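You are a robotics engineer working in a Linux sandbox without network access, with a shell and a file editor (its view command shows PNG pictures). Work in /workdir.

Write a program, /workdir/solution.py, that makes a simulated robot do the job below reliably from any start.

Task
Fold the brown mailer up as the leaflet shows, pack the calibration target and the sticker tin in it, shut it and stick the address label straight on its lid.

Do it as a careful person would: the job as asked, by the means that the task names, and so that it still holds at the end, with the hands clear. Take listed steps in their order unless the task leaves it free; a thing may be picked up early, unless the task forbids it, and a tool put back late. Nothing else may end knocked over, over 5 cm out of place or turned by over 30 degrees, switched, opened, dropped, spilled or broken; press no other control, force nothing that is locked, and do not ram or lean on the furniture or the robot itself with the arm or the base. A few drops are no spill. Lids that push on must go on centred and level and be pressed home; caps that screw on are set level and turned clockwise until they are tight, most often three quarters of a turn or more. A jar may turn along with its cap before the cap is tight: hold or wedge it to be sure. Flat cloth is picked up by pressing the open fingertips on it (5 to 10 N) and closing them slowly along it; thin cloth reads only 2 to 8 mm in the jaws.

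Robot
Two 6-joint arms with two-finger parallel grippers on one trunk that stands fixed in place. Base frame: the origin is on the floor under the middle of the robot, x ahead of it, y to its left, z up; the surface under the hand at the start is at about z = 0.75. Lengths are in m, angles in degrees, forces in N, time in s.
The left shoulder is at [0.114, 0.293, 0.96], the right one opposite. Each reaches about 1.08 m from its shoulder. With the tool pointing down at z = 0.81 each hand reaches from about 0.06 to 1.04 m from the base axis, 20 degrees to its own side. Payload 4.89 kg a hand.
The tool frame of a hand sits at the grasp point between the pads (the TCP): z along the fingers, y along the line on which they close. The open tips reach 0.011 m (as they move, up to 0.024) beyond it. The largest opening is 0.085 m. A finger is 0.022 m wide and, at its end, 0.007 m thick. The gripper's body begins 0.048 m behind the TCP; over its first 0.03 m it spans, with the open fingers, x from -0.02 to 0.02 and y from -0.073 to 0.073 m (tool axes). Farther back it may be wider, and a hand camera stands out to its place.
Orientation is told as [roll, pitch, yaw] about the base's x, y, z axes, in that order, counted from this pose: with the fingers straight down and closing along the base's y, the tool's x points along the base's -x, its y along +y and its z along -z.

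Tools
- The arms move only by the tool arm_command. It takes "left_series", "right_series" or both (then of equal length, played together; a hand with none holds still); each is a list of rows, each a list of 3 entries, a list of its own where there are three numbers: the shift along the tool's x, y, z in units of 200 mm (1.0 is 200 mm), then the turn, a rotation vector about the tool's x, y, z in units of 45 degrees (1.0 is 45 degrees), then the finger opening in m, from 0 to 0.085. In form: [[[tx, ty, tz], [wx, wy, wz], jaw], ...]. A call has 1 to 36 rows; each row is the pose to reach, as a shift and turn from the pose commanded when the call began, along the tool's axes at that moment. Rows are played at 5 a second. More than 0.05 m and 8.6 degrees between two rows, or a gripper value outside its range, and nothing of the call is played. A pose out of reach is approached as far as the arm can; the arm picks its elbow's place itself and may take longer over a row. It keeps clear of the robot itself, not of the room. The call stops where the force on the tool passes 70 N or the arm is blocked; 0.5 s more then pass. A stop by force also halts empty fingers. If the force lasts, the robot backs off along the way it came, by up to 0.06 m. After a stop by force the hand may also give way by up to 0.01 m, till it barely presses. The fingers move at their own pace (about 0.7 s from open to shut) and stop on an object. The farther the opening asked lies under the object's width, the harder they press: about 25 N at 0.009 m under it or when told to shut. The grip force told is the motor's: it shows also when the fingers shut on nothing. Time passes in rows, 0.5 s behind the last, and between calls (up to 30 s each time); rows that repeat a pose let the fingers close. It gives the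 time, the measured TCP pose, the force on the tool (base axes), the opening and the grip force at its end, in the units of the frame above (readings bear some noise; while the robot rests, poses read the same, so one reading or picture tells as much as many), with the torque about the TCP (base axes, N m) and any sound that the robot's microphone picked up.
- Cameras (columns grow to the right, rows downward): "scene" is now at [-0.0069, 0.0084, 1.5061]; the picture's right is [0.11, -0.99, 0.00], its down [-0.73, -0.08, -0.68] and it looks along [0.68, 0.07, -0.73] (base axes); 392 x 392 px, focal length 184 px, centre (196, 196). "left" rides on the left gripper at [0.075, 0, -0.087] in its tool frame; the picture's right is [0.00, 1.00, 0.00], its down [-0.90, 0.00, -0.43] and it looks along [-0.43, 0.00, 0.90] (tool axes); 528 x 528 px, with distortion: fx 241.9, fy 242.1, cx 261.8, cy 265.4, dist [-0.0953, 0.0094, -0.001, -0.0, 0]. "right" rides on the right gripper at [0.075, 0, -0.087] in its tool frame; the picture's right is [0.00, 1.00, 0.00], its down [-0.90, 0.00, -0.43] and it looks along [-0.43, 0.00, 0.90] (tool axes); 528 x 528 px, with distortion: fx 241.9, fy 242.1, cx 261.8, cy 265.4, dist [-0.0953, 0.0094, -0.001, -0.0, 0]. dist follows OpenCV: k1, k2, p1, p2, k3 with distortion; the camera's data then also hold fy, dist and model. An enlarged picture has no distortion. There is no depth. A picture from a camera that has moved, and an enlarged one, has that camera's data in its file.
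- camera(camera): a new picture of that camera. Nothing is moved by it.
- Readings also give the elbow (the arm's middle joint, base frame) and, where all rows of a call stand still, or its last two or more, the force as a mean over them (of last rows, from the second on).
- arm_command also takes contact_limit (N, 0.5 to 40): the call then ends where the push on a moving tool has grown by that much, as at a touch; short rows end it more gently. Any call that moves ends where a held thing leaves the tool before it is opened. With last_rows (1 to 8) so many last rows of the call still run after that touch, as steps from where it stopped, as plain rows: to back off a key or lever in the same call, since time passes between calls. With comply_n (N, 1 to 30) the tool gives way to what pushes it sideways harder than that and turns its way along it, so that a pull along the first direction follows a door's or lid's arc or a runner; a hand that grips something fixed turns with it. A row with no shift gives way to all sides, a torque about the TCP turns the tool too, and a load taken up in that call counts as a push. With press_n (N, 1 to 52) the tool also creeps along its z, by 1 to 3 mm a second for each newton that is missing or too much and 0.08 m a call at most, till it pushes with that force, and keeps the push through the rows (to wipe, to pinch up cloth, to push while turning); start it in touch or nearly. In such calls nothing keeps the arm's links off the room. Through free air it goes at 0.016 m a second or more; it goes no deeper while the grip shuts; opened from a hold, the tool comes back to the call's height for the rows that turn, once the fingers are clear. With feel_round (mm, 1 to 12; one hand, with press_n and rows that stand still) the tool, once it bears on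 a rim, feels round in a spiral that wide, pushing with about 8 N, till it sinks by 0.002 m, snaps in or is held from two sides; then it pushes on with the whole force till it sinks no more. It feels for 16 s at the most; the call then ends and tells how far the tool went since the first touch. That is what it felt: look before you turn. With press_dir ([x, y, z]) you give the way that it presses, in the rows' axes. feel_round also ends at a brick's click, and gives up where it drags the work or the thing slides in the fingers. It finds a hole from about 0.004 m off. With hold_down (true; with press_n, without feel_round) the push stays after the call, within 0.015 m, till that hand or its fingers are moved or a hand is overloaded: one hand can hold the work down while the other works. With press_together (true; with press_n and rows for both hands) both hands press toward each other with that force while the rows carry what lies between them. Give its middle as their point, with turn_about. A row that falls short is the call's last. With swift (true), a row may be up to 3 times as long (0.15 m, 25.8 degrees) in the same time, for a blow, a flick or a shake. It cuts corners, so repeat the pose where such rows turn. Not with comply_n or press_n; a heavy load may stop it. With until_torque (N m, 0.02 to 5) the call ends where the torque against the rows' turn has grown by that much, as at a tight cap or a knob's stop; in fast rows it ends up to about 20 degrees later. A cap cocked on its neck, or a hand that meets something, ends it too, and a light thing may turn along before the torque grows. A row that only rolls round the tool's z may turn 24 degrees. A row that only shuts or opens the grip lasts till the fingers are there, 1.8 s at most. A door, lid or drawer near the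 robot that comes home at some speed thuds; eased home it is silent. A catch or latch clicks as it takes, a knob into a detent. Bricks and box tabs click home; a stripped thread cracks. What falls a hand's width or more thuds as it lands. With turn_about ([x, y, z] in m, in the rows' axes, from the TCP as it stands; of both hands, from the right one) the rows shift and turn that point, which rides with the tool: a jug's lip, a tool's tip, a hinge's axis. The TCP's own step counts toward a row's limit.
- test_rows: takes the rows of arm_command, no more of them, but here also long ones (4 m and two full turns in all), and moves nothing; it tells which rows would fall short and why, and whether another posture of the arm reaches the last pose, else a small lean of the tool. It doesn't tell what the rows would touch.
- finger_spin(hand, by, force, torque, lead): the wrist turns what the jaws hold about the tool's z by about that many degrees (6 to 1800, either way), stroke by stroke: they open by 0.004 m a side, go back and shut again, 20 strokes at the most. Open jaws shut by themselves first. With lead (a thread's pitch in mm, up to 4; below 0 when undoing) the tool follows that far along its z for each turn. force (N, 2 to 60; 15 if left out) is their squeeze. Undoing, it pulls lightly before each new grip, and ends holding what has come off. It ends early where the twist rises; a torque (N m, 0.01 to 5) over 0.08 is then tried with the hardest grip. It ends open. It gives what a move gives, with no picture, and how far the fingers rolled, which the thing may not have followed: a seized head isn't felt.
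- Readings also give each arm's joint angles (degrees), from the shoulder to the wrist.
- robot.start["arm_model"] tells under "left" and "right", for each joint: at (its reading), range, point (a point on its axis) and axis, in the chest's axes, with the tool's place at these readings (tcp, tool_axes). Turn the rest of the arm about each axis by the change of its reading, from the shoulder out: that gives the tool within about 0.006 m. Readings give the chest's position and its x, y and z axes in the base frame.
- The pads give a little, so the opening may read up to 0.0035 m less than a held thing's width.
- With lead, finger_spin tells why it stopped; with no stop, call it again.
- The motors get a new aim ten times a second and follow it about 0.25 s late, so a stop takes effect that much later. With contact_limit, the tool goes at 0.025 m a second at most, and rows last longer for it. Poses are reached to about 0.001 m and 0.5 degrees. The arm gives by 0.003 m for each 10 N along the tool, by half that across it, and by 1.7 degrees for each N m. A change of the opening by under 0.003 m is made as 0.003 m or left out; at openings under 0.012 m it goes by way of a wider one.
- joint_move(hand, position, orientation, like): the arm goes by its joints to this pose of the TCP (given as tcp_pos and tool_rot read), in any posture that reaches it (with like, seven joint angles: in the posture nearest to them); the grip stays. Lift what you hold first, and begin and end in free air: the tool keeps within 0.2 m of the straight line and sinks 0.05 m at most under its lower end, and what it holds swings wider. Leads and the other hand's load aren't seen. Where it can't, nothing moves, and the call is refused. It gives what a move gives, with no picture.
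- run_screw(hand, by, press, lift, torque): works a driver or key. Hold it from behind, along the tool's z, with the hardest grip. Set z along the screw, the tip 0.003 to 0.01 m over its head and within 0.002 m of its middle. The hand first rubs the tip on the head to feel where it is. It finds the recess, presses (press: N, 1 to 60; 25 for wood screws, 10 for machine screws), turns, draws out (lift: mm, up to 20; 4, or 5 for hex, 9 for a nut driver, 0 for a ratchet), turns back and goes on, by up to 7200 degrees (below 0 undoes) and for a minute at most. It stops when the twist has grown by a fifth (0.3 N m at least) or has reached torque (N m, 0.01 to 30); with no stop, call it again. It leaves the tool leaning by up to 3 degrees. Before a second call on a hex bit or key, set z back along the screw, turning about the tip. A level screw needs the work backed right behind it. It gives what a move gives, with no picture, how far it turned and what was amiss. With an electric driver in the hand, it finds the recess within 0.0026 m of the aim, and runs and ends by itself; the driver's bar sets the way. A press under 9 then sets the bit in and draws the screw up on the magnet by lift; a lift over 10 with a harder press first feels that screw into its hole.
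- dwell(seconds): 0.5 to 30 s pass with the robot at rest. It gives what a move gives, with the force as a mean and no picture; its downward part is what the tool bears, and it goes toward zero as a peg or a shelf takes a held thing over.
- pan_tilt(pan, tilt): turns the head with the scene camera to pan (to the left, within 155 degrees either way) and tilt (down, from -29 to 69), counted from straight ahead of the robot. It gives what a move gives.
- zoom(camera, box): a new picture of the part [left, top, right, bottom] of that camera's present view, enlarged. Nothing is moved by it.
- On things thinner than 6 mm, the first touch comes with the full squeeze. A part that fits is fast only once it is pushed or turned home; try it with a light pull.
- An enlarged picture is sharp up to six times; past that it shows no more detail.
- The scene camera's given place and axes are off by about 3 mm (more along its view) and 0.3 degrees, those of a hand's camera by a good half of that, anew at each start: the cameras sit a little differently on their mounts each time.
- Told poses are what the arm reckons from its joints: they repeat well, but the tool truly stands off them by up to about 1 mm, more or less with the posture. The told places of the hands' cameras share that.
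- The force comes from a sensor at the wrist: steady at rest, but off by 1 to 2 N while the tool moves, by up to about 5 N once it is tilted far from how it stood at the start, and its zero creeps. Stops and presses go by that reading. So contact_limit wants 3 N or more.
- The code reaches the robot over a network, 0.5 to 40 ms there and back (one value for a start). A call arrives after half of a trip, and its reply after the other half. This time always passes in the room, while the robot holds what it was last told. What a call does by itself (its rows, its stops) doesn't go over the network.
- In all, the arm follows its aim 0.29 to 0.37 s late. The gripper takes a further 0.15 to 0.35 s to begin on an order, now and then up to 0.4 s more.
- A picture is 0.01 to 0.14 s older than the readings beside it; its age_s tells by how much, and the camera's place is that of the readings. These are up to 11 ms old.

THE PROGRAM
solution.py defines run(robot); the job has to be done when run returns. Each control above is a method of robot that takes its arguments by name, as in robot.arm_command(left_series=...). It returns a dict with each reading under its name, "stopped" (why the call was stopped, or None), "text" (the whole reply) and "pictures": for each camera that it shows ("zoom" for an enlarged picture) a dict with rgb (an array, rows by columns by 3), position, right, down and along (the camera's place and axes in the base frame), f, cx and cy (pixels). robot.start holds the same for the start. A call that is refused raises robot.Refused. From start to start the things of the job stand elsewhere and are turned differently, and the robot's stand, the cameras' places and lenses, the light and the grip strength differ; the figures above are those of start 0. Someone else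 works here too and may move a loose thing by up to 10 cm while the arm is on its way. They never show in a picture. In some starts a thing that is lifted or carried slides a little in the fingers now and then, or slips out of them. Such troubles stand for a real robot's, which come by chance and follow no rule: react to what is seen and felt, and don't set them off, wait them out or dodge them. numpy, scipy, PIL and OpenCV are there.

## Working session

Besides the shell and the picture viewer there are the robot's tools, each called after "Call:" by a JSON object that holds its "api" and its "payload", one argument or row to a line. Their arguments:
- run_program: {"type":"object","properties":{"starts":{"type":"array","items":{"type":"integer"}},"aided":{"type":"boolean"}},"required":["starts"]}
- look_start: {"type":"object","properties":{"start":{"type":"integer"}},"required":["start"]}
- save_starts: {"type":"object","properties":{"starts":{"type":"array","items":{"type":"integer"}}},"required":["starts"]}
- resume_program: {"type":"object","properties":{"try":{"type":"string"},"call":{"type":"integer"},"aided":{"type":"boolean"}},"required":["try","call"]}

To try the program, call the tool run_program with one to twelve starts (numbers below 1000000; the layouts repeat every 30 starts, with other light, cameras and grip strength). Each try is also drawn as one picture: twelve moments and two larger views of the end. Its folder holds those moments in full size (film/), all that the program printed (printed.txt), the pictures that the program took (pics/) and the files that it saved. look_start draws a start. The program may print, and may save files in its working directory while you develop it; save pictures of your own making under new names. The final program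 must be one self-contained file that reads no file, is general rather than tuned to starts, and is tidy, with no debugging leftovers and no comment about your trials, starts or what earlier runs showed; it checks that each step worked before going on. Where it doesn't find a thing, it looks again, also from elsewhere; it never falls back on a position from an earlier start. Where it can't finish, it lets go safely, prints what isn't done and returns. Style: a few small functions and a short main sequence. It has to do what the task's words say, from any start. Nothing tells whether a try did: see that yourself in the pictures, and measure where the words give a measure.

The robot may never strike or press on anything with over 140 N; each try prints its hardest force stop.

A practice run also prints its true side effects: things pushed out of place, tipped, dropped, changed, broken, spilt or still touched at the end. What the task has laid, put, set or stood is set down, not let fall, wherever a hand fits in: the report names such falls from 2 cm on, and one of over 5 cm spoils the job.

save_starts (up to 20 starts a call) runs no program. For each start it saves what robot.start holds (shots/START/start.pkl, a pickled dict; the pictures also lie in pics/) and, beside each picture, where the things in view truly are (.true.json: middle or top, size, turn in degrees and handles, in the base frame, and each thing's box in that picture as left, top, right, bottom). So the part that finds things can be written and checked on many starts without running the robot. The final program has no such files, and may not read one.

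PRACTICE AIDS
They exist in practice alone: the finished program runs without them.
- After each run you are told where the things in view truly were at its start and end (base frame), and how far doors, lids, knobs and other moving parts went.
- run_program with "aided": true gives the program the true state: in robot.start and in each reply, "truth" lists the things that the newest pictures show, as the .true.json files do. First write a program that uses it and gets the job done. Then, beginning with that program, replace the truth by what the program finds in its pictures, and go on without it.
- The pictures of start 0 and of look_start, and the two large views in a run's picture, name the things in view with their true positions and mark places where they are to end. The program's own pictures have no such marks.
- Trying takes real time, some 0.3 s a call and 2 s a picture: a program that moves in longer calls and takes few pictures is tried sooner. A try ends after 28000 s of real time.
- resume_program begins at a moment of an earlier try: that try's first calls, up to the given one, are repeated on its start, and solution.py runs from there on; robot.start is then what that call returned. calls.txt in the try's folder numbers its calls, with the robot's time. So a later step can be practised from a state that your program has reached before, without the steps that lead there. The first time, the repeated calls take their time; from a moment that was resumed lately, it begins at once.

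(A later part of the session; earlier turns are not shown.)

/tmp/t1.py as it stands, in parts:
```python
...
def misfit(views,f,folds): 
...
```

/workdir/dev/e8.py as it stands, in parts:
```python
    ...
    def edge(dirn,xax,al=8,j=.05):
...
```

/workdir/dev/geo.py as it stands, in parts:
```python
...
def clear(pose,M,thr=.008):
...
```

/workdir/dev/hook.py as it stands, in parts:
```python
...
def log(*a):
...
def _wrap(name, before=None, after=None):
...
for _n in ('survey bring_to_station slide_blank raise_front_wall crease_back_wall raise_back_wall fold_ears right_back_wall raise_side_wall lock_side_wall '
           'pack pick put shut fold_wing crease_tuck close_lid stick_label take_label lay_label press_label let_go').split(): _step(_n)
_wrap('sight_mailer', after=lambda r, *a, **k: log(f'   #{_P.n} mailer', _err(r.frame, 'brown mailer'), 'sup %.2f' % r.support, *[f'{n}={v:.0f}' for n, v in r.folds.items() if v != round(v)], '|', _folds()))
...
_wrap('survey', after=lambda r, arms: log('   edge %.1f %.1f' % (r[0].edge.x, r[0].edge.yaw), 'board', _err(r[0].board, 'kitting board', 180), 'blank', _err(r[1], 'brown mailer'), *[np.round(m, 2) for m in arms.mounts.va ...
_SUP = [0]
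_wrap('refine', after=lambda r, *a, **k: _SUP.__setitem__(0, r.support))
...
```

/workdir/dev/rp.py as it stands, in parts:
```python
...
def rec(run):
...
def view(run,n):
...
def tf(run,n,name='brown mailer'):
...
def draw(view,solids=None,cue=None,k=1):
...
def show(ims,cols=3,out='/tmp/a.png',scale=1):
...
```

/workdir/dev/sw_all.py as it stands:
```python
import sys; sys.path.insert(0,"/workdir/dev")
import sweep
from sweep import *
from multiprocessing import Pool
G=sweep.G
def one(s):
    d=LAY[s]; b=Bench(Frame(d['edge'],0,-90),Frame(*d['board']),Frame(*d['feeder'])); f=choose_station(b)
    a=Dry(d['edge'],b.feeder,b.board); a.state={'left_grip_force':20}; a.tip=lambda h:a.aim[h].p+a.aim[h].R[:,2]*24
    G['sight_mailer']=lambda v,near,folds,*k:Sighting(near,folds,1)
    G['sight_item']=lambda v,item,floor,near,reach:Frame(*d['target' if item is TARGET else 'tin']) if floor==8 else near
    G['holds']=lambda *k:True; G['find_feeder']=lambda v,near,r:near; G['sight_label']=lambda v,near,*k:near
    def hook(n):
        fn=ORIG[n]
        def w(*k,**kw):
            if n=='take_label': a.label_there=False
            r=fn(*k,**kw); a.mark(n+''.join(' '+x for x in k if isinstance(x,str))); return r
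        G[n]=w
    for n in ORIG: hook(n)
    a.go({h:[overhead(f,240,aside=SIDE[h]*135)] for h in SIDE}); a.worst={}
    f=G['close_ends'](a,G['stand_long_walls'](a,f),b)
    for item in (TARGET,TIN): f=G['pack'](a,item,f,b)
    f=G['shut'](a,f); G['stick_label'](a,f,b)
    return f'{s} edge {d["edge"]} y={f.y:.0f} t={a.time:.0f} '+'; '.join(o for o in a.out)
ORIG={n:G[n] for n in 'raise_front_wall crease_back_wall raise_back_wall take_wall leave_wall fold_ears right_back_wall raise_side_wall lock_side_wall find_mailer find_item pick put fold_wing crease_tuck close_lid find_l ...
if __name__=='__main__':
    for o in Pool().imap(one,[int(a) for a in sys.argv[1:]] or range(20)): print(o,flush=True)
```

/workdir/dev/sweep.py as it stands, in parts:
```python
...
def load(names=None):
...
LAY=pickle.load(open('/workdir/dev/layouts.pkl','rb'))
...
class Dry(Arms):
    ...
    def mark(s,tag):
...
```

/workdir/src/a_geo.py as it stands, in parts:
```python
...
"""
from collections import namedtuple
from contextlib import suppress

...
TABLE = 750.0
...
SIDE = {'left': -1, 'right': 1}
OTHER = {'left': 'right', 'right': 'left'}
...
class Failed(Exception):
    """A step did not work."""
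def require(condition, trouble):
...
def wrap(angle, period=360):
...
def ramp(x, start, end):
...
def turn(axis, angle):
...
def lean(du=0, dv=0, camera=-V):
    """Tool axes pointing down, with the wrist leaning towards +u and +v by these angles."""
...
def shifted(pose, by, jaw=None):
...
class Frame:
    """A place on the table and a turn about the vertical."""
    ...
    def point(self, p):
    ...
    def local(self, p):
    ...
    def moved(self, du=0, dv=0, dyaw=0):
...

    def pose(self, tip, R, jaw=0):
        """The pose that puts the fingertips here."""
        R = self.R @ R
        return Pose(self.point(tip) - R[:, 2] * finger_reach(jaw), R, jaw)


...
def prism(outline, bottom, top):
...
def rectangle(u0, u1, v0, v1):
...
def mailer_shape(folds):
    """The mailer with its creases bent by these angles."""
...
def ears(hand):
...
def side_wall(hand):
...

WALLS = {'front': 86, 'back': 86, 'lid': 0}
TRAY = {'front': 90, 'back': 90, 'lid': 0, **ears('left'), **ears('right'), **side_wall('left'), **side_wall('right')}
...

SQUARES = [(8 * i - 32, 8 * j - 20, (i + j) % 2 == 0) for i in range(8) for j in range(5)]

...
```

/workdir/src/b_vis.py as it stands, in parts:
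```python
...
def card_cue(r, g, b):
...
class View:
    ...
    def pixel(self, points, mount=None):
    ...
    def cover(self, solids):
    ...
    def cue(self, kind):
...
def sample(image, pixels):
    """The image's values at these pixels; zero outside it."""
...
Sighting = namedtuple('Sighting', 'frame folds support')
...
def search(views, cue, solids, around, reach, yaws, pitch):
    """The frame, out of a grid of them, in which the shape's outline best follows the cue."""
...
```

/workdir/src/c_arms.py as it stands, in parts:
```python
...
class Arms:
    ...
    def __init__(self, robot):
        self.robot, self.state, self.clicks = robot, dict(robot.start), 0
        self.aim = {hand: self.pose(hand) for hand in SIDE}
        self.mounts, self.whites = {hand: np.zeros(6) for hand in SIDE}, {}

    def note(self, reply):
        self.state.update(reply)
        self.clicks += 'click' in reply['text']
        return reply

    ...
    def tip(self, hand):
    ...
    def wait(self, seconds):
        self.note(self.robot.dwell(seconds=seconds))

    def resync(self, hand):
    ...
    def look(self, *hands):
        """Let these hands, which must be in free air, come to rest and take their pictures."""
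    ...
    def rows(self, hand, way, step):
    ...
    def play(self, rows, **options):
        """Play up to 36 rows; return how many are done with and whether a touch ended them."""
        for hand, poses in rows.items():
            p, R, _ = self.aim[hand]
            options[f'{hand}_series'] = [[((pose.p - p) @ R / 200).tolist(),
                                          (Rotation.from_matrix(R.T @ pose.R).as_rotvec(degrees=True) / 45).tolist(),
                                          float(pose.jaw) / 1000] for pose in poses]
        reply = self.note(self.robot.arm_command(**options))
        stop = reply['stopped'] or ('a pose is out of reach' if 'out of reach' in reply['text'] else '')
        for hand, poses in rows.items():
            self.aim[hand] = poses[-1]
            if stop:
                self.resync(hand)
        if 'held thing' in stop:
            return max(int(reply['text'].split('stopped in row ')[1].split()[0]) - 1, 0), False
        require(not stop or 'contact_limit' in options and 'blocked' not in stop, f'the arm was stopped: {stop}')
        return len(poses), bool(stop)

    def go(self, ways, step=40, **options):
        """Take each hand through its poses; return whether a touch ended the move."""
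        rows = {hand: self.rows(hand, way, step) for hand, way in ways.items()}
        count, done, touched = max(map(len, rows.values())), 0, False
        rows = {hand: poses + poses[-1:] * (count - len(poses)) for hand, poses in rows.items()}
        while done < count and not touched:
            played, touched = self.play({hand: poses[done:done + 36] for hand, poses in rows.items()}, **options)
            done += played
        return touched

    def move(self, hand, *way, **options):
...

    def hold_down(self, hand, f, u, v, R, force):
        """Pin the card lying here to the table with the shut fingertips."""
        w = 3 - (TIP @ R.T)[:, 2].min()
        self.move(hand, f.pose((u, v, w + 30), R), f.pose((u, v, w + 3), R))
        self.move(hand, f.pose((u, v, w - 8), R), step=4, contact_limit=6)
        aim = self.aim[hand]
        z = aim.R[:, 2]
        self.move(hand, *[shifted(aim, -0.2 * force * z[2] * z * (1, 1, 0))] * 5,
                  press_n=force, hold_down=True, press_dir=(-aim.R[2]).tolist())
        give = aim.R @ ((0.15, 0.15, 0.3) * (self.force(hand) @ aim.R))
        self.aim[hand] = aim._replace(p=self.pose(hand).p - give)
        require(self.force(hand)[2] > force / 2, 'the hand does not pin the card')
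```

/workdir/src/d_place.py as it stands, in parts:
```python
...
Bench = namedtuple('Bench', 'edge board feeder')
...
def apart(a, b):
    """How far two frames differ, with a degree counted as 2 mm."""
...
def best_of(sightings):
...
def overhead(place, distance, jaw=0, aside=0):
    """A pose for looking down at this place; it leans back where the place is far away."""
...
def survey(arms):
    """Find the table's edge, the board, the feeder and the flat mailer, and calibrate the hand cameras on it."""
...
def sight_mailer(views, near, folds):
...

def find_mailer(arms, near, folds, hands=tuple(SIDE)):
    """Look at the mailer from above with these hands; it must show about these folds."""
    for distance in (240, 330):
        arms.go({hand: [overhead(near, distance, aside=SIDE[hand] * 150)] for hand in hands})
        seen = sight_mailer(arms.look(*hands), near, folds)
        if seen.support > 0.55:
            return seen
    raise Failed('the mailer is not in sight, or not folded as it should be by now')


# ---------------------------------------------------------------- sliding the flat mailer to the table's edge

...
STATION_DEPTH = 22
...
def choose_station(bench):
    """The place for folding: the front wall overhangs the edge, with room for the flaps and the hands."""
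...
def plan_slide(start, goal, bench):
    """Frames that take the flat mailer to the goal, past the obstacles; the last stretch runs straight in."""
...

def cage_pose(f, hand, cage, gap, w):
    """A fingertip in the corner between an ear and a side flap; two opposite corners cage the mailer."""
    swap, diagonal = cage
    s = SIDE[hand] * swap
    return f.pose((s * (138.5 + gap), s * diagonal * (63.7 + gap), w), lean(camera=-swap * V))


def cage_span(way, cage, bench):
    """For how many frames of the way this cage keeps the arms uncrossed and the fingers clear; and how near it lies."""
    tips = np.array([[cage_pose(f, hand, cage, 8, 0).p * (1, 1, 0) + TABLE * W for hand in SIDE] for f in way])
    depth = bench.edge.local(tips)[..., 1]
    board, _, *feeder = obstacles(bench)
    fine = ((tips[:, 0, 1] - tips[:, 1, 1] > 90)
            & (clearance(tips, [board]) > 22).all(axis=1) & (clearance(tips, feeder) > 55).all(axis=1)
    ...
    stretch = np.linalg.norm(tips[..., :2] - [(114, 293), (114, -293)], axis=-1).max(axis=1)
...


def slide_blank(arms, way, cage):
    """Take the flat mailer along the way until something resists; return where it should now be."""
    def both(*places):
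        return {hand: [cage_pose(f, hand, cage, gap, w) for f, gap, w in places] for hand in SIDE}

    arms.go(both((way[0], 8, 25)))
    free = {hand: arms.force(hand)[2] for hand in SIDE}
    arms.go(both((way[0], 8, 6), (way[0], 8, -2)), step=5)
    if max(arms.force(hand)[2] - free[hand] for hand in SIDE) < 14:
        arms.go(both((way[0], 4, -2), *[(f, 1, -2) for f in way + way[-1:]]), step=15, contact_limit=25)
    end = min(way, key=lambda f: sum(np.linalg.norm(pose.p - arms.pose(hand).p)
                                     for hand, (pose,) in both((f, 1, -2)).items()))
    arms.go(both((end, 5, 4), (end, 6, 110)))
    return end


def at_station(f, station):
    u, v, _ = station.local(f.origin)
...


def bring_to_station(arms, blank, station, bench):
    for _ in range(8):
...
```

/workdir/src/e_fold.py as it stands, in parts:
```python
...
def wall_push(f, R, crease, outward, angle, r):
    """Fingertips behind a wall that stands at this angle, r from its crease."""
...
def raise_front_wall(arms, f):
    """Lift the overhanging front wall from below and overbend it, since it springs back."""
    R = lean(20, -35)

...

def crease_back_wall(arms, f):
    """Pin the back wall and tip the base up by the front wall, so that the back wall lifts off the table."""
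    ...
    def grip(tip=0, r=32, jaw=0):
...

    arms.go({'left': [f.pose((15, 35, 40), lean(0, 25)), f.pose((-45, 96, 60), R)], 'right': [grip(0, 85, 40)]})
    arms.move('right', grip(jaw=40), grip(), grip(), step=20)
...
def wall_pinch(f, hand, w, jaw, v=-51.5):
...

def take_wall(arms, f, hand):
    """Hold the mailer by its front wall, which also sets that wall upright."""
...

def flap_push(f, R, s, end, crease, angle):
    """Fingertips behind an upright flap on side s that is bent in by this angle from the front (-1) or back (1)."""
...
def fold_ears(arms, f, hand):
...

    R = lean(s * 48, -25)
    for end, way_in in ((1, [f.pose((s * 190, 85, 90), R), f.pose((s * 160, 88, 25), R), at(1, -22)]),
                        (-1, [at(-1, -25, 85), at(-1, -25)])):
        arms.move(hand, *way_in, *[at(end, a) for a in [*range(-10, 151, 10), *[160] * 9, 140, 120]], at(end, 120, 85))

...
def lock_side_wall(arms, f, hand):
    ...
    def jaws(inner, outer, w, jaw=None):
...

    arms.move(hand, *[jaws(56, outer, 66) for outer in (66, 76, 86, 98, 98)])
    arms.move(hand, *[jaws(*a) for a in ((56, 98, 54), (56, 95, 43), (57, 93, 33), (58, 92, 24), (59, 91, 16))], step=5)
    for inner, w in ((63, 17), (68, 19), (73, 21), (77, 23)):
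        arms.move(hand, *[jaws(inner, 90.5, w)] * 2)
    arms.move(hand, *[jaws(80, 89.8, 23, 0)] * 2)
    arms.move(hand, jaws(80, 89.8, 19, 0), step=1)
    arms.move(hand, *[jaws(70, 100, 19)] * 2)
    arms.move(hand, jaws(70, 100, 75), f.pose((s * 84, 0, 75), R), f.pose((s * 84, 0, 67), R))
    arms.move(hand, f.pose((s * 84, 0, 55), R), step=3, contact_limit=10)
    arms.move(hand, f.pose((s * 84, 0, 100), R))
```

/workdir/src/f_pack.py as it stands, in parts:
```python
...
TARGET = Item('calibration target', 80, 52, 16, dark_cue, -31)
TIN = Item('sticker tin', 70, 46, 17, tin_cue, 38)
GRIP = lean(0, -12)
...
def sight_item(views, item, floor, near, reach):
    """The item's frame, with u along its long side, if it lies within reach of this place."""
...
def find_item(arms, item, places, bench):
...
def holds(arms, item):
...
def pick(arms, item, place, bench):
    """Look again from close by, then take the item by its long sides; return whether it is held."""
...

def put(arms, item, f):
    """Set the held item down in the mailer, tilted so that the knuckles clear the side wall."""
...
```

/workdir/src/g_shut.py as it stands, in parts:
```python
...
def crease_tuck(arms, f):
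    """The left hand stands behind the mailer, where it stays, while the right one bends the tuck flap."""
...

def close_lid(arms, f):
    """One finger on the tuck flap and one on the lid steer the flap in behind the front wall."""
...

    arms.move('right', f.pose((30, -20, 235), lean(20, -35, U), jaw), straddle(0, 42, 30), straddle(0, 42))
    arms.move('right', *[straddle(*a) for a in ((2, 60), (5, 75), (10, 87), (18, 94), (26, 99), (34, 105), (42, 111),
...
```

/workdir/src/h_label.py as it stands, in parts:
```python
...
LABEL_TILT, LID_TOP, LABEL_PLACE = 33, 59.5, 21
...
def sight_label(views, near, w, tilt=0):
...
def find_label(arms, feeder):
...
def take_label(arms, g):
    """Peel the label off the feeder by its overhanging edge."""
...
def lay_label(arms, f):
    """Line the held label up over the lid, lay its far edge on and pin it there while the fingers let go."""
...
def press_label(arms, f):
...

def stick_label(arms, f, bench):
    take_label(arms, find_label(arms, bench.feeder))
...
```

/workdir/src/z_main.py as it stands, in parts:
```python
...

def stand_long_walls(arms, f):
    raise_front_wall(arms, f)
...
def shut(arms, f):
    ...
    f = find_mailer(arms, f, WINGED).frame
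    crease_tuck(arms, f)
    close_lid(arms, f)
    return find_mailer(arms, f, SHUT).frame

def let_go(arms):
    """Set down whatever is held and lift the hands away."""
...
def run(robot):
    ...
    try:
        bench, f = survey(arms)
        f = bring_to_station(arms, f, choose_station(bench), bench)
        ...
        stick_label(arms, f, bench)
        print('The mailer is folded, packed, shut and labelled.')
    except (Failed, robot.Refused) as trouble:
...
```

```bash
cd /workdir && python3 - <<'E'
import pickle,glob,re,collections
C=collections.Counter(); ex={}
for f in glob.glob('runs/*/rec.pkl'):
    for n,kw,r in pickle.load(open(f,'rb')):
        if r.get('stopped'):
            k=re.sub(r'[\d.]+|left|right','#',r['stopped']); C[k]+=1; ex[k]=r['text'][:330]
for k,v in C.items(): print(v,k,'\n   >>',ex[k].replace('\n',' / '),'\n')
E
```

```text
143 stopped in row # (# hand): the force on the tool changed by as much as was asked; the commanded pose now lies on the row's line, as far along as the tool got 
   >> time_s: 210.0 / left_tcp_pos: [0.5053, 0.0705, 0.7788] / left_tool_rot: [0.1, 34.8, -0.7] / left_wrist_force: [0.0, 0.2, 0.9] / left_ft_torque: [0.01, 0.09, -0.01] / left_width: 0.0 / left_grip_force: 17.9 / left_joint angles: [19.7, 41.2, 0.0, 87.9, 95.8, 79.3, 15.8] / left_elbow: [0.3211, 0.3188, 1.2801] / right_tcp_pos: [0.3278, 0.0595, 0.751] 

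24 stopped in row # (# hand): the force on the tool passed its limit at # N (the readings are from after the stop); the commanded pose is now the measured one 
   >> time_s: 175.1 / left_tcp_pos: [0.4072, 0.6037, 0.7741] / left_tool_rot: [0.0, 0.1, 36.9] / left_wrist_force: [-1.1, -0.9, 2.3] / left_ft_torque: [0.05, -0.06, 0.0] / left_width: 0.0 / left_grip_force: 32.6 / left_joint angles: [-47.8, 14.3, 0.0, 140.9, 155.0, 90.0, -10.9] / left_elbow: [0.1361, 0.4932, 1.372] / right_tcp_pos: [0.6981, -0.0744, 0. 

8 stopped in row # (# hand): the held thing # the tool; the commanded pose is now the measured one 
   >> time_s: 262.6 / left_tcp_pos: [0.455, 0.1399, 0.7936] / left_tool_rot: [-0.1, -8.0, -0.1] / left_wrist_force: [0.2, -1.2, -0.3] / left_ft_torque: [-0.01, 0.04, 0.03] / left_width: 0.0168 / left_grip_force: 1.0 / left_joint angles: [20.7, 19.7, 0.0, 130.5, 157.7, 92.7, 20.4] / left_elbow: [0.1911, 0.363, 1.3599] / right_tcp_pos: [0.4114, 0.0013, 0 
```

View /workdir/start0/pics/000_scene.png

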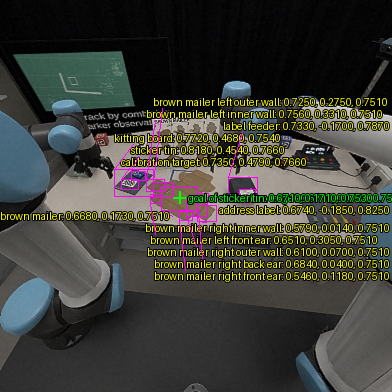

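```bash
cd /workdir && cat > /tmp/t2.py <<'E'
import sys; sys.path.insert(0,'/workdir/dev')
from rp import *
import re
ims=[]
for run in ['038_start0','038_start1','039_start13','039_start2','039_start3','039_start14','039_start18']:
    L=open(f'/workdir/runs/{run}/log.txt').read().split('\n'); R=rec(run)
    puts=[int(l.split()[0][1:]) for l in L if ' put ' in l]; o=[]
    for n0 in puts:
        n=next(k for k in range(n0+1,n0+12) if R[k][0]=='camera'); v=view(run,n); f=tf(run,n)
        P=f.point([(u,w,20) for u in range(-76,77,2) for w in range(-40,47,2)])
        o.append([round(float(sample(v.cue(c)*v.clear,v.pixel(P)).sum()*4)) for c in (dark_cue,tin_cue,lambda r,g,b:1-card_cue(r,g,b))])
        if len(ims)<6: ims.append(draw(v,[f.point(prism(rectangle(-76,76,-40,46),20,20))])[100:420,80:460])
    print(run,o)
show(ims,3)
E
python3 /tmp/t2.py
```

```text
038_start0 [[9913, 0, 4409], [9448, 848, 7867]]
038_start1 [[9665, 0, 4375], [9277, 1438, 7932]]
039_start13 [[9989, 0, 4550], [9112, 584, 8178]]
039_start2 [[9436, 0, 4818], [9020, 619, 8432]]
039_start3 [[9654, 0, 4545], [9108, 702, 8039]]
039_start14 [[9711, 0, 4263], [9394, 626, 7715]]
039_start18 [[9153, 0, 4568], [8515, 720, 8245]]
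```

View /tmp/a.png

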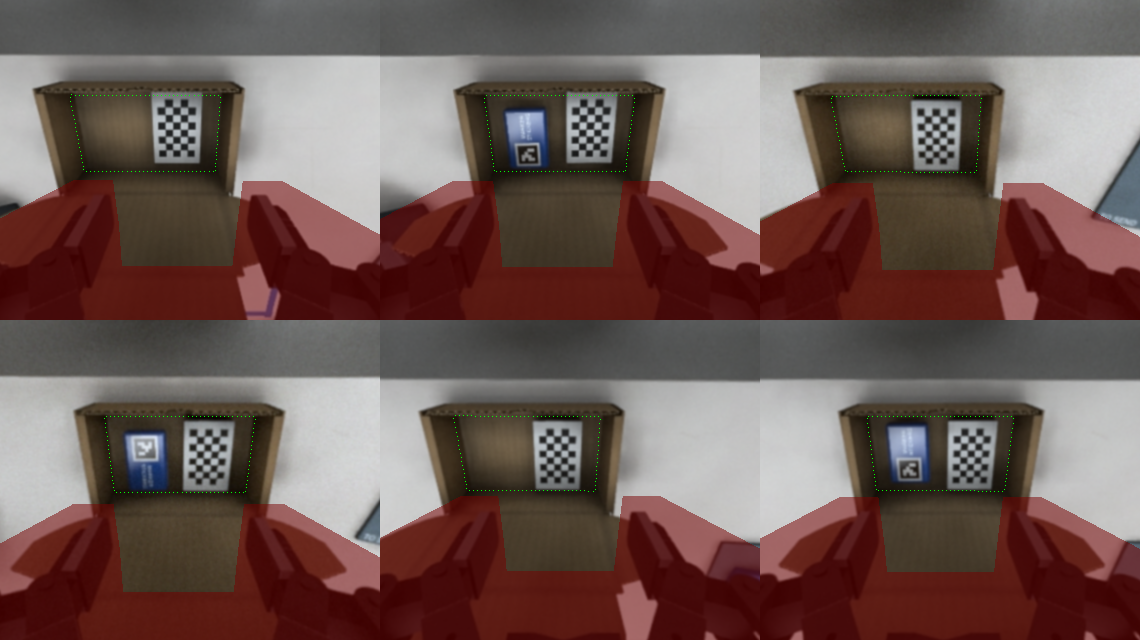

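```bash
cd /workdir && cp -r src keep/src_v1 && python3 - <<'E'
import re
def sub(fn, old, new):
    s=open(fn).read(); assert s.count(old)==1,(fn,old,s.count(old)); open(fn,'w').write(s.replace(old,new))
def between(fn, a, b, new):
    s=open(fn).read(); i=s.index(a); j=s.index(b,i) if b else len(s); open(fn,'w').write(s[:i]+new+s[j:])

sub('src/a_geo.py','from collections import namedtuple\n','import re\nfrom collections import namedtuple\n')
between('src/a_geo.py',"WALLS = {","SQUARES = ","")

# arms
sub('src/c_arms.py',"""        self.robot, self.state, self.clicks = robot, dict(robot.start), 0
""","""        self.robot, self.state, self.clicked, self.trail = robot, dict(robot.start), set(), []
""")
between('src/c_arms.py',"    def note(self","    def pose(self","")
sub('src/c_arms.py',"self.note(self.robot.dwell(seconds=seconds))","self.state.update(self.robot.dwell(seconds=seconds))")
between('src/c_arms.py',"        reply = self.note(","    def go(self",'''        reply = self.robot.arm_command(**options)
        self.state.update(reply)
        if 'click' in reply['text']:
            self.clicked.update(rows)
        stop = reply['stopped'] or ('a pose is out of reach' if 'out of reach' in reply['text'] else '')
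        row = re.search(r'in row (\\d+)', stop)
        done = int(row[1]) - 1 if row else len(poses)
        self.trail += [{**self.aim, **{hand: rows[hand][k] for hand in rows}} for k in range(done)]
        for hand, poses in rows.items():
            self.aim[hand] = poses[-1]
            if stop:
                self.resync(hand)
        touched = 'contact_limit' in options and 'force' in stop
        require(not stop or touched or 'held thing' in stop, f'the arm was stopped ({stop})')
        return done, touched

''')
sub('src/c_arms.py',"    def hold_down(self",'''    def attempt(self, step, *args):
        """Do a step; if it fails, take both hands back the way they came. Return whether it went through."""
        self.trail = [dict(self.aim)]
        try:
            step(self, *args)
            return True
        except Failed as trouble:
            print(f'Backing out because {trouble}.')
            self.go({hand: [aims[hand] for aims in self.trail[::-1]] for hand in SIDE})
            return False

    def hold_down(self''')

# mailer
between('src/d_place.py',"def find_mailer(","# ---------------------------------------------------------------- sliding",'''def misfit(views, f, folds):
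    """By how many pixels the mailer's silhouette with these folds differs from the card in the pictures."""
    solids = [f.point(solid) for solid in mailer_shape(folds)]
    return sum((np.abs(view.cover(solids) - view.cue(card_cue)) * view.clear).sum() for view in views)


class Mailer:
    """Where the mailer was last seen, and the folds that it has by now."""

    def __init__(self, arms, frame):
        self.arms, self.frame, self.folds = arms, frame, {}

    def find(self, hands=tuple(SIDE), change=()):
        """Look at it from above with these hands; return whether its folds show this change."""
        for distance in (240, 330):
            self.arms.go({hand: [overhead(self.frame, distance, aside=SIDE[hand] * 150)] for hand in hands})
            views = self.arms.look(*hands)
            seen = sight_mailer(views, self.frame, {**self.folds, **dict(change)})
            if change and seen.support < 0.7:
                seen = best_of([seen, sight_mailer(views, self.frame, self.folds)])
            if seen.support > 0.55:
                self.frame = seen.frame
                return all(misfit(views, seen.frame, {**seen.folds, name: change[name]})
                           < misfit(views, seen.frame, {**seen.folds, name: self.folds.get(name, 0)}) + 200
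                           for name in change)
        raise Failed('the mailer is not in sight, or not folded as it should be by now')

    def fold(self, change, step, *args):
        """Repeat a step until it has gone through and is seen to have made this change."""
        for _ in range(3):
            went_through = self.arms.attempt(step, self.frame, *args)
            if self.find(change=change) and went_through:
                self.folds.update(change)
                return
        raise Failed(f'this does not fold: {", ".join(change)}')


''')
between('src/d_place.py',"def cage_pose(","def cage_span(",'''def cage_pose(f, hand, cage, gap, w):
    """A fingertip in the corner between an ear and a side flap; two opposite corners cage the mailer."""
    swap, diagonal = cage
    su, sv = SIDE[hand] * swap, SIDE[hand] * swap * diagonal
    return f.pose((su * (144.1 + gap), sv * (64 + gap), w + 1.9), lean(-7 * su, -7 * sv, -swap * (V + diagonal * U)))


''')
between('src/d_place.py',"def slide_blank(","def at_station(",'''def slide_blank(arms, way, cage):
    """Push the flat mailer along the way, with the fingertips just off the table; return where it should now be."""
    def both(*places):
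        return {hand: [cage_pose(f, hand, cage, gap, w) for f, gap, w in places] for hand in SIDE}

    arms.go(both((way[0], 8, 12)), step=25)
    if not arms.go(both((way[0], 8, 0.8)), step=3, contact_limit=5):
        arms.go(both((way[0], 4, 0.8), *[(f, 1.5, 0.8) for f in way + way[-1:]]), step=15, contact_limit=25)
    end = min(way, key=lambda f: sum(np.linalg.norm(pose.p - arms.pose(hand).p)
                                     for hand, (pose,) in both((f, 1.5, 0.8)).items()))
    arms.go(both((end, 5, 5), (end, 6, 110)))
    return end


''')
between('src/d_place.py',"def bring_to_station(",None,'''def bring_to_station(arms, mailer, station, bench):
    for _ in range(8):
        mailer.find()
        f = mailer.frame
        if at_station(f, station):
            return
        way = plan_slide(f, station, bench)
        span, _, cage = max((*cage_span(way, (a, b), bench), (a, b)) for a in (-1, 1) for b in (-1, 1))
        require(span > 2, 'there is no room for the fingers beside the flat mailer')
        arms.go({hand: [cage_pose(f, hand, cage, 8, 130), cage_pose(f, hand, cage, 8, 70)] for hand in SIDE})
        seen = sight_mailer(arms.look(*SIDE), f, {})
        if seen.support > 0.55 and apart(seen.frame, f) < 4:
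            mailer.frame = slide_blank(arms, way[:span], cage)
    raise Failed("the flat mailer does not get to the table's edge")


''')

# folds
between('src/e_fold.py',"    R = lean(20, -35)","def crease_back_wall",'''    R = lean(24, -24)

    def at(angle, r=None):
        r = r or 48 + 11 * ramp(angle, 40, -9) + 6 * ramp(angle, 40, 130)
        return wall_push(f, R, np.array([25, -51.5, 1.5]), -V, angle, r)

    arms.go({'left': [f.pose((15, 28, 90), lean(0, 25))],
             'right': [f.pose((32, -135, 60), R), f.pose((32, -120, -19), R)]})
    arms.hold_down('left', f, 15, 28, lean(0, 25), 25)
    arms.move('right', *map(at, [*range(-9, 130, 6), 132]), *[shifted(at(132), -W * d) for d in (5, 10, 14, 17, 19)])
    arms.wait(8)
    arms.move('right', *[at(a, 43) for a in (135, 120, 100, 80, 65)], f.pose((45, -85, 90), R))
    arms.move('left', f.pose((15, 35, 40), lean(0, 25)), f.pose((-30, 45, 110), lean(0, 15)))


''')
sub('src/e_fold.py',"{'left': [f.pose((15, 35, 40), lean(0, 25)), f.pose((-45, 96, 60), R)], 'right': [grip(0, 85, 40)]}","{'left': [f.pose((-45, 96, 60), R)], 'right': [grip(0, 85, 40)]}")
between('src/e_fold.py',"def take_wall(","def flap_push(",'''def hold_front_wall(arms, f, edge, depth, hand, *steps):
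    """The other hand sets the front wall upright and the mailer this far behind the edge, and holds on for the steps."""
    holder, square = OTHER[hand], edge.moved(edge.local(f.origin)[0], depth)
    arms.move(holder, wall_pinch(f, holder, 95, 50, -58))
    arms.move(holder, wall_pinch(f, holder, 25, 50, -58), wall_pinch(f, holder, 25, 50),
              *[wall_pinch(f, holder, 25, 0)] * 3, step=25)
    require(1.5 < arms.pose(holder).jaw < 5, 'the front wall is not in the fingers')
    arms.move(holder, wall_pinch(square, holder, 25, 0), step=10)
    for step in steps:
        step(arms, square, hand)
    arms.move(holder, *[wall_pinch(square, holder, 25, 45)] * 2, wall_pinch(square, holder, 25, 45, -56),
              wall_pinch(square, holder, 100, 45, -56))


''')
sub('src/e_fold.py','''    R = lean(s * 48, -25)
    for end, way_in in ((1, [f.pose((s * 190, 85, 90), R), f.pose((s * 160, 88, 25), R), at(1, -22)]),
                        (-1, [at(-1, -25, 85), at(-1, -25)])):
''','''    behind = [f.pose((s * 165, 90, 110), lean(s * 25, -20)), f.pose((s * 148, 90, 23), lean(s * 42, -25)), at(1, -22)]
    for end, way_in in ((1, behind), (-1, [at(-1, -25, 85), at(-1, -25)])):
''')
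between('src/e_fold.py',"    arms.move(hand, *[jaws(56, outer, 66)",None,'''    arms.move(hand, *[jaws(56, outer, 66) for outer in (66, 76, 86, 98, 98)])
    arms.move(hand, *[jaws(*a) for a in ((56, 98, 54), (56, 95, 43), (57, 93, 33), (58, 92, 24), (59, 91, 16))], step=5)
    for inner, w in ((63, 17), (68, 19), (73, 21), (77, 23)):
        arms.move(hand, *[jaws(inner, 90.5, w)] * 2)
    arms.move(hand, *[jaws(80, 89.8, 23, 0)] * 2)
    arms.move(hand, jaws(80, 89.8, 19, 0), step=1)
    arms.move(hand, *[jaws(70, 100, 19)] * 2)
    arms.move(hand, jaws(70, 100, 75), f.pose((s * 84, 0, 75), R), f.pose((s * 84, 0, 67), R))
    arms.move(hand, f.pose((s * 84, 0, 55), R), step=3, contact_limit=10)
    arms.move(hand, f.pose((s * 84, 0, 100), R))
    if hand not in arms.clicked:
        print(f'The {hand} wall did not click.')


def fold_tray(mailer, edge):
    mailer.fold({'front': 85}, raise_front_wall)
    mailer.fold({'back': 40, 'lid': 0}, crease_back_wall)
    mailer.fold({'back': 86}, raise_back_wall)
    for hand in SIDE:
        mailer.fold(ears(hand), hold_front_wall, edge, STATION_DEPTH, hand, fold_ears)
    for hand, *first in (('right', right_back_wall), ('left',)):
        mailer.fold(side_wall(hand), hold_front_wall, edge, STATION_DEPTH, hand, *first, raise_side_wall, lock_side_wall)
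    mailer.fold({}, hold_front_wall, edge, 75, 'left')


''')

# packing
between('src/f_pack.py',"def put(",None,'''def put(arms, item, mailer):
    """Carry the held item low, see how it lies in the fingers and set it down; tilted, for the knuckles' sake."""
    def at(u, v, w, tilt=0):
        R = turn(V, -tilt * np.sign(item.slot)) @ GRIP
        return mailer.frame.pose((u, v, w), R, item.width)._replace(jaw=item.width - 10)

    arms.move('left', at(-160, -25, 45))
    mailer.find(['right'])
    arms.move('left', at(-160, -25, 45), at(-160, -25, 100))
    grasp = mailer.frame.moved(-160, -25)
    seen = sight_item(arms.look('left'), item, 95, grasp, 24)
    v = 4 - (grasp.local(seen.origin)[1] if seen else 0)
    if holds(arms, item):
        arms.move('left', at(item.slot, v, 90, 14), at(item.slot, v, 80, 14))
        if not arms.move('left', at(item.slot, v, 28, 14), step=5, contact_limit=6):
            arms.move('left', at(item.slot, v, 4, 14), step=3, contact_limit=3)
            down = arms.aim['left']._replace(jaw=item.width + 6)
            arms.move('left', down, down, down, shifted(down, 20 * W))
        arms.move('left', at(item.slot, v, 115, 14)._replace(jaw=arms.aim['left'].jaw))


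def covered_floor(arms, f):
    """The area of what lies in the mailer."""
    arms.move('left', overhead(f.moved(-15, -10), 170, 70))
    view, = arms.look('left')
    inside = f.point([(u, v, 20) for u in range(-76, 77, 2) for v in range(-40, 47, 2)])
    return 4 * sample((1 - view.cue(card_cue)) * view.clear, view.pixel(inside)).sum()


def pack(arms, item, mailer, bench, packed=()):
    enough = sum(other.length * other.width for other in packed) + 0.6 * item.length * item.width
    places = [bench.board, mailer.frame.moved(-160, -25), bench.board.moved(-60, -60), bench.board.moved(60, 60)]
    for _ in range(6):
        if holds(arms, item) or pick(arms, item, find_item(arms, item, places, bench), bench):
            put(arms, item, mailer)
            if not holds(arms, item) and covered_floor(arms, mailer.frame) > enough:
                return
    raise Failed(f'the {item.name} does not get into the mailer')


''')

sub('src/g_shut.py',"def close_lid(arms, f):","def close_lid(arms, f):")
sub('src/g_shut.py',"    arms.move('right', f.pose((30, -20, 235)","    crease_tuck(arms, f)\n    arms.move('right', f.pose((30, -20, 235)")
open('src/g_shut.py','a').write('''def shut(mailer):
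    mailer.find()
    for hand in ('right', 'left'):
        mailer.fold({f'{hand} wing': 92}, fold_wing, hand)
    mailer.fold({'lid': 91, 'tuck': 90}, close_lid)


''')
between('src/h_label.py',"def stick_label(",None,'''def stick_label(arms, mailer, bench):
    take_label(arms, find_label(arms, bench.feeder))
    mailer.find(['left'])
    lay_label(arms, mailer.frame)
    press_label(arms, mailer.frame)
    mailer.find()
    label = sight_label(arms.look(*SIDE), mailer.frame.moved(LABEL_PLACE), LID_TOP)
    require(label and abs(wrap(label.yaw - mailer.frame.yaw)) < 5, 'the label does not lie straight on the lid')


''')
between('src/z_main.py',"def stand_long_walls(","def let_go(","")
between('src/z_main.py',"        bench, f = survey(arms)","        print('The mailer is",'''        bench, blank = survey(arms)
        mailer = Mailer(arms, blank)
        bring_to_station(arms, mailer, choose_station(bench), bench)
        fold_tray(mailer, bench.edge)
        to_do.pop(0)
        pack(arms, TARGET, mailer, bench)
        to_do.pop(0)
        pack(arms, TIN, mailer, bench, packed=[TARGET])
        to_do.pop(0)
        shut(mailer)
        to_do.pop(0)
        stick_label(arms, mailer, bench)
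''')
E
tail -c 200 src/g_shut.py | cat -A | tail -5; dev/mk.sh; grep -n "WALLS\|TRAY\|SHUT\|WINGED\|find_mailer\|clicks" src/*.py dev/hook.py dev/sw*.py
```

```text
    for hand in ('right', 'left'):$
        mailer.fold({f'{hand} wing': 92}, fold_wing, hand)$
    mailer.fold({'lid': 91, 'tuck': 90}, close_lid)$
$
$
dev/sw_all.py:24:ORIG={n:G[n] for n in 'raise_front_wall crease_back_wall raise_back_wall take_wall leave_wall fold_ears right_back_wall raise_side_wall lock_side_wall find_mailer find_item pick put fold_wing crease_tuck close_lid find_label take_label lay_label press_label'.split()}
dev/sweep.py:26:        s.edge,s.feeder,s.board=edge,feeder,board; s.worst={}; s.out=[]; s.time=0; s.clicks=0; s.low=[]; s.box=None; s.hits={}
```

```bash
cd /workdir && python3 - <<'E'
def sub(fn, old, new):
    s=open(fn).read(); assert s.count(old)==1,(fn,old,s.count(old)); open(fn,'w').write(s.replace(old,new))
def between(fn, a, b, new):
    s=open(fn).read(); i=s.index(a); j=s.index(b,i) if b else len(s); open(fn,'w').write(s[:i]+new+s[j:])
between('src/f_pack.py',"def put(","def covered_floor",'''def put(arms, item, mailer):
    """Carry the held item low, see how it lies in the fingers and set it down; tilted, for the knuckles' sake."""
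    def at(g, w, tilt=14):
        return g.pose((0, 0, w), turn(V, -tilt * np.sign(item.slot)) @ GRIP, item.width)._replace(jaw=item.width - 10)

    beside = mailer.frame.moved(-160, -25)
    arms.move('left', at(beside, max(45, arms.tip('left')[2] - TABLE), 0), at(beside, 100, 0))
    seen = sight_item(arms.look('left'), item, 95, beside, 24) or beside
    mailer.find(['right'])
    slot = mailer.frame.moved(item.slot, 4 - beside.local(seen.origin)[1])
    if holds(arms, item):
        arms.move('left', at(slot, 90), at(slot, 80))
        if not arms.move('left', at(slot, 28), step=5, contact_limit=6):
            arms.move('left', at(slot, 4), step=3, contact_limit=3)
            down = arms.aim['left']._replace(jaw=item.width + 6)
            arms.move('left', down, down, down, shifted(down, 20 * W))
        arms.move('left', at(slot, 115)._replace(jaw=arms.aim['left'].jaw))


''')
sub('src/d_place.py',"""raise Failed(f'this does not fold: {", ".join(change)}')""","""raise Failed(f'a step has failed three times ({", ".join(change) or step.__name__})')""")
sub('dev/sweep.py',"s.clicks=0;","s.clicked={'left','right'}; s.trail=[];")
sub('dev/hook.py',"'pack pick put shut","'hold_front_wall pack pick put shut")
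sub('dev/hook.py',"_SUP = [0]","_wrap('covered_floor', after=lambda r, *a: log(f'   #{_P.n} covered {r:.0f}'))\n_SUP = [0]")
open('dev/sw_all.py','w').write('''import sys; sys.path.insert(0,"/workdir/dev")
import sweep
from sweep import *
from multiprocessing import Pool
G=sweep.G
def one(s):
    d=LAY[s]; b=Bench(Frame(d['edge'],0,-90),Frame(*d['board']),Frame(*d['feeder'])); f=choose_station(b)
    a=Dry(d['edge'],b.feeder,b.board); a.state={'left_grip_force':20}; a.tip=lambda h:a.aim[h].p+a.aim[h].R[:,2]*24
    G['sight_mailer']=lambda v,near,folds,*k:Sighting(near,folds,1); G['misfit']=lambda *k:0; 
    cf=ORIG['covered_floor']
    G['sight_item']=lambda v,item,floor,near,reach:Frame(*d['target' if item is TARGET else 'tin']) if floor==8 else near
    G['holds']=lambda a,item:a.aim['left'].jaw==item.width-10; G['find_feeder']=lambda v,near,r:near; G['sight_label']=lambda v,near,*k:near
    def hook(n):
        fn=ORIG[n]
        def w(*k,**kw):
            if n=='take_label': a.label_there=False
            a.mark('before '+n)
            try: r=fn(*k,**kw)
            except ValueError:
                if n!='covered_floor': raise
                r=1e5
            if n=='hold_front_wall' and k[3]==75: M.frame=M.frame.moved(0,53)
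            a.mark(n+''.join(' '+x for x in k if isinstance(x,str))); return r
        G[n]=w
    for n in ORIG: hook(n)
    a.go({h:[overhead(f,240,aside=SIDE[h]*135)] for h in SIDE}); a.worst={}; a.low=[]
    M=Mailer(a,f); G['fold_tray'](M,b.edge); low=f.local(np.vstack(a.low))
    pickle.dump(low,open(f'/tmp/low{s}.pkl','wb'))
    G['pack'](a,TARGET,M,b); G['pack'](a,TIN,M,b)
    G['shut'](M); G['stick_label'](a,M,b)
    return f'{s} edge {d["edge"]} y={f.y:.0f} t={a.time:.0f} '+'; '.join(o for o in a.out)
ORIG={n:G[n] for n in 'raise_front_wall crease_back_wall raise_back_wall hold_front_wall fold_ears right_back_wall raise_side_wall lock_side_wall find_item pick put covered_floor fold_wing crease_tuck close_lid find_label take_label lay_label press_label'.split()}
if __name__=='__main__':
    for o in Pool().imap(one,[int(a) for a in sys.argv[1:]] or range(20)): print(o,flush=True)
''')
E
export OMP_NUM_THREADS=1; time python3 dev/sw_all.py 10 11 12 4
```

```text
10 edge 590 y=-45 t=413 pick: board=-12(l); pick: board=-11(l); take_label: feeder=4(r); lay_label: hands=6()
11 edge 390 y=90 t=414 fold_ears left: joint=-3(l2); raise_side_wall right: joint=1(r2) table=10(r hand); raise_side_wall left: joint=1(l2) table=10(l hand); pick: board=-12(l); pick: board=-11(l); take_label: feeder=4(r); lay_label: hands=6()
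12 edge 440 y=85 t=415 raise_side_wall right: table=12(r hand); raise_side_wall left: table=12(l hand); pick: board=-12(l); pick: board=-11(l); take_label: feeder=4(r); lay_label: hands=6()
4 edge 490 y=60 t=414 pick: board=-12(l); pick: board=-11(l); take_label: feeder=4(r); lay_label: hands=6()
real	0m13.115s
user	0m24.322s
sys	0m0.160s
```

```bash
cd /workdir && grep -n "def margins" -A8 dev/fake.py; grep -n "LIM\|range" dev/fake.py dev/geo.py | head; cat > /tmp/t3.py <<'E'
import sys; sys.path.insert(0,"/workdir/dev")
import sweep
from sweep import *
G=sweep.G
low=pickle.load(open('/tmp/low10.pkl','rb'))
for w0,w1 in((-50,12),(12,28),(28,50),(50,80)):
    P=low[(low[:,2]>=w0)&(low[:,2]<w1)]
    print(w0,w1,[(v,int(P[(P[:,1]>=v)&(P[:,1]<v+25)][:,0].min()),int(P[(P[:,1]>=v)&(P[:,1]<v+25)][:,0].max())) for v in range(-25,300,25) if ((P[:,1]>=v)&(P[:,1]<v+25)).any()])
for y in (0,40,90,130):
  f=Frame(412,y,-90); a=Dry(390); a.fine=1; a.go({h:[overhead(f,240,aside=SIDE[h]*150)] for h in SIDE}); o=[]
  pl=a.play
  def play(rows,**k):
    for i in range(len(next(iter(rows.values())))):
        a.worst={}; pl({h:p[i:i+1] for h,p in rows.items()})
        if a.worst['joint'][0]<3: h=next(iter(rows)); o.append(f"{a.worst['joint'][1]} {a.worst['joint'][0]:.0f} {f.local(a.aim[h].p+a.aim[h].R[:,2]*24).round()}")
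    return i+1,False
  a.play=play
  for h in SIDE:
    for st in (fold_ears,raise_side_wall):
        a.go({k:[overhead(f,240,aside=SIDE[k]*150)] for k in SIDE}); o.clear(); st(a,f,h); print(y,h,st.__name__,len(o),o[:1],sorted(o,key=lambda t:float(t.split()[1]))[:1],o[-1:])
E
OMP_NUM_THREADS=1 python3 /tmp/t3.py
```

```text
21:def margins(h,q):
22-    rg=np.array(AM[h]['range'])[IDX].copy(); rg[2]=(20,154); m=np.minimum(q-rg[:,0],rg[:,1]-q); return m.min(),int(m.argmin())
23-class Fake(Dev):
24-    def __init__(s,start=4,edge=.492):
25-        s.edge=edge
26-        st=pickle.load(open(f'/workdir/shots/{start}/start.pkl','rb'))
27-        s.q={h:np.array(st[h+'_joint angles'])[IDX] for h in SIDE}; s.cmd={h:fk(h,s.q[h])[:2] for h in SIDE}; s.jaw={h:.085 for h in SIDE}
28-        s.worst={}; s.out=[]; s.rows=0; s.time=0; s.last={}
29-    def keep(s,k,v,info=''):
dev/fake.py:22:    rg=np.array(AM[h]['range'])[IDX].copy(); rg[2]=(20,154); m=np.minimum(q-rg[:,0],rg[:,1]-q); return m.min(),int(m.argmin())
dev/fake.py:33:        for i in range(n):
dev/geo.py:17:    for k in range(3): B.append(('body',(np.array([0,0,-145.]),rv([0,0,30*k]),np.array([28,28,50.]))))
dev/geo.py:51:        P+=[(u,v) for u in np.arange(lo[0],hi[0],3) for v in np.arange(lo[1],hi[1],3) if cv2.pointPolygonTest(poly,(float(u),float(v)),False)>0]
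dev/geo.py:83:    for it in range(80):
dev/geo.py:88:    rg=np.array(AM[h]['range'])[IDX]
-50 12 [(-25, 148, 175), (0, -116, 175), (25, -129, 129), (50, -126, 126), (75, -59, -33), (100, -59, -33)]
12 28 [(-25, -120, 194), (0, -237, 237), (25, -239, 239), (50, -236, 236), (75, -137, 137), (100, -78, -34), (125, -75, -58)]
28 50 [(-25, -214, 214), (0, -235, 235), (25, -240, 240), (50, -224, 224), (75, -169, 169), (100, -95, -34), (125, -95, -41), (150, -88, -55), (175, -89, -64), (200, -104, -65), (225, -104, -64)]
50 80 [(-25, -337, 337), (0, -292, 300), (25, -245, 245), (50, -256, 256), (75, -237, 237), (100, -183, 161), (125, -183, 30), (150, -154, -55), (175, -159, -65), (200, -296, -48), (225, -296, -48), (250, -132, -73), (275, -108, -108)]
0 left fold_ears 0 [] [] []
0 left raise_side_wall 16 ['l2 3 [-213.  -47.   80.]'] ['l2 -1 [-230.  -50.   20.]'] ['l2 3 [-180.  -34.   54.]']
0 right fold_ears 0 [] [] []
0 right raise_side_wall 16 ['r2 3 [213. -47.  80.]'] ['r2 -1 [230. -50.  20.]'] ['r2 3 [180. -34.  54.]']
40 left fold_ears 11 ['l2 3 [-125.   48.   19.]'] ['l2 0 [-109.  -82.   19.]'] ['l2 3 [-127.  -54.   19.]']
40 left raise_side_wall 15 ['l2 2 [-221.  -48.   50.]'] ['l2 0 [-230.  -50.   20.]'] ['l2 3 [-180.  -34.   54.]']
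40 right fold_ears 0 [] [] []
40 right raise_side_wall 15 ['r2 3 [213. -47.  80.]'] ['r2 -1 [230. -50.  20.]'] ['r2 3 [186. -38.  44.]']
90 left fold_ears 18 ['l2 2 [-127.   54.   19.]'] ['l2 -3 [-109.  -82.   19.]'] ['l2 2 [-122.  -42.   19.]']
90 left raise_side_wall 12 ['l2 2 [-230.  -50.   20.]'] ['l2 1 [-216.  -46.  -20.]'] ['l2 3 [-191.  -42.   36.]']
90 right fold_ears 0 [] [] []
90 right raise_side_wall 9 ['r2 2 [221. -48.  50.]'] ['r2 1 [230. -50.  20.]'] ['r2 3 [199. -45.   9.]']
130 left fold_ears 22 ['l2 2 [-127.   54.   19.]'] ['l2 -4 [-113.   34.   19.]'] ['l2 3 [-118.  -37.   19.]']
130 left raise_side_wall 2 ['l2 3 [-203.  -45.  -20.]'] ['l2 3 [-203.  -45.  -20.]'] ['l2 3 [-201.  -45.  -11.]']
130 right fold_ears 0 [] [] []
130 right raise_side_wall 2 ['r2 3 [230. -50.  20.]'] ['r2 3 [230. -50.  20.]'] ['r2 3 [230. -49.   6.]']
```

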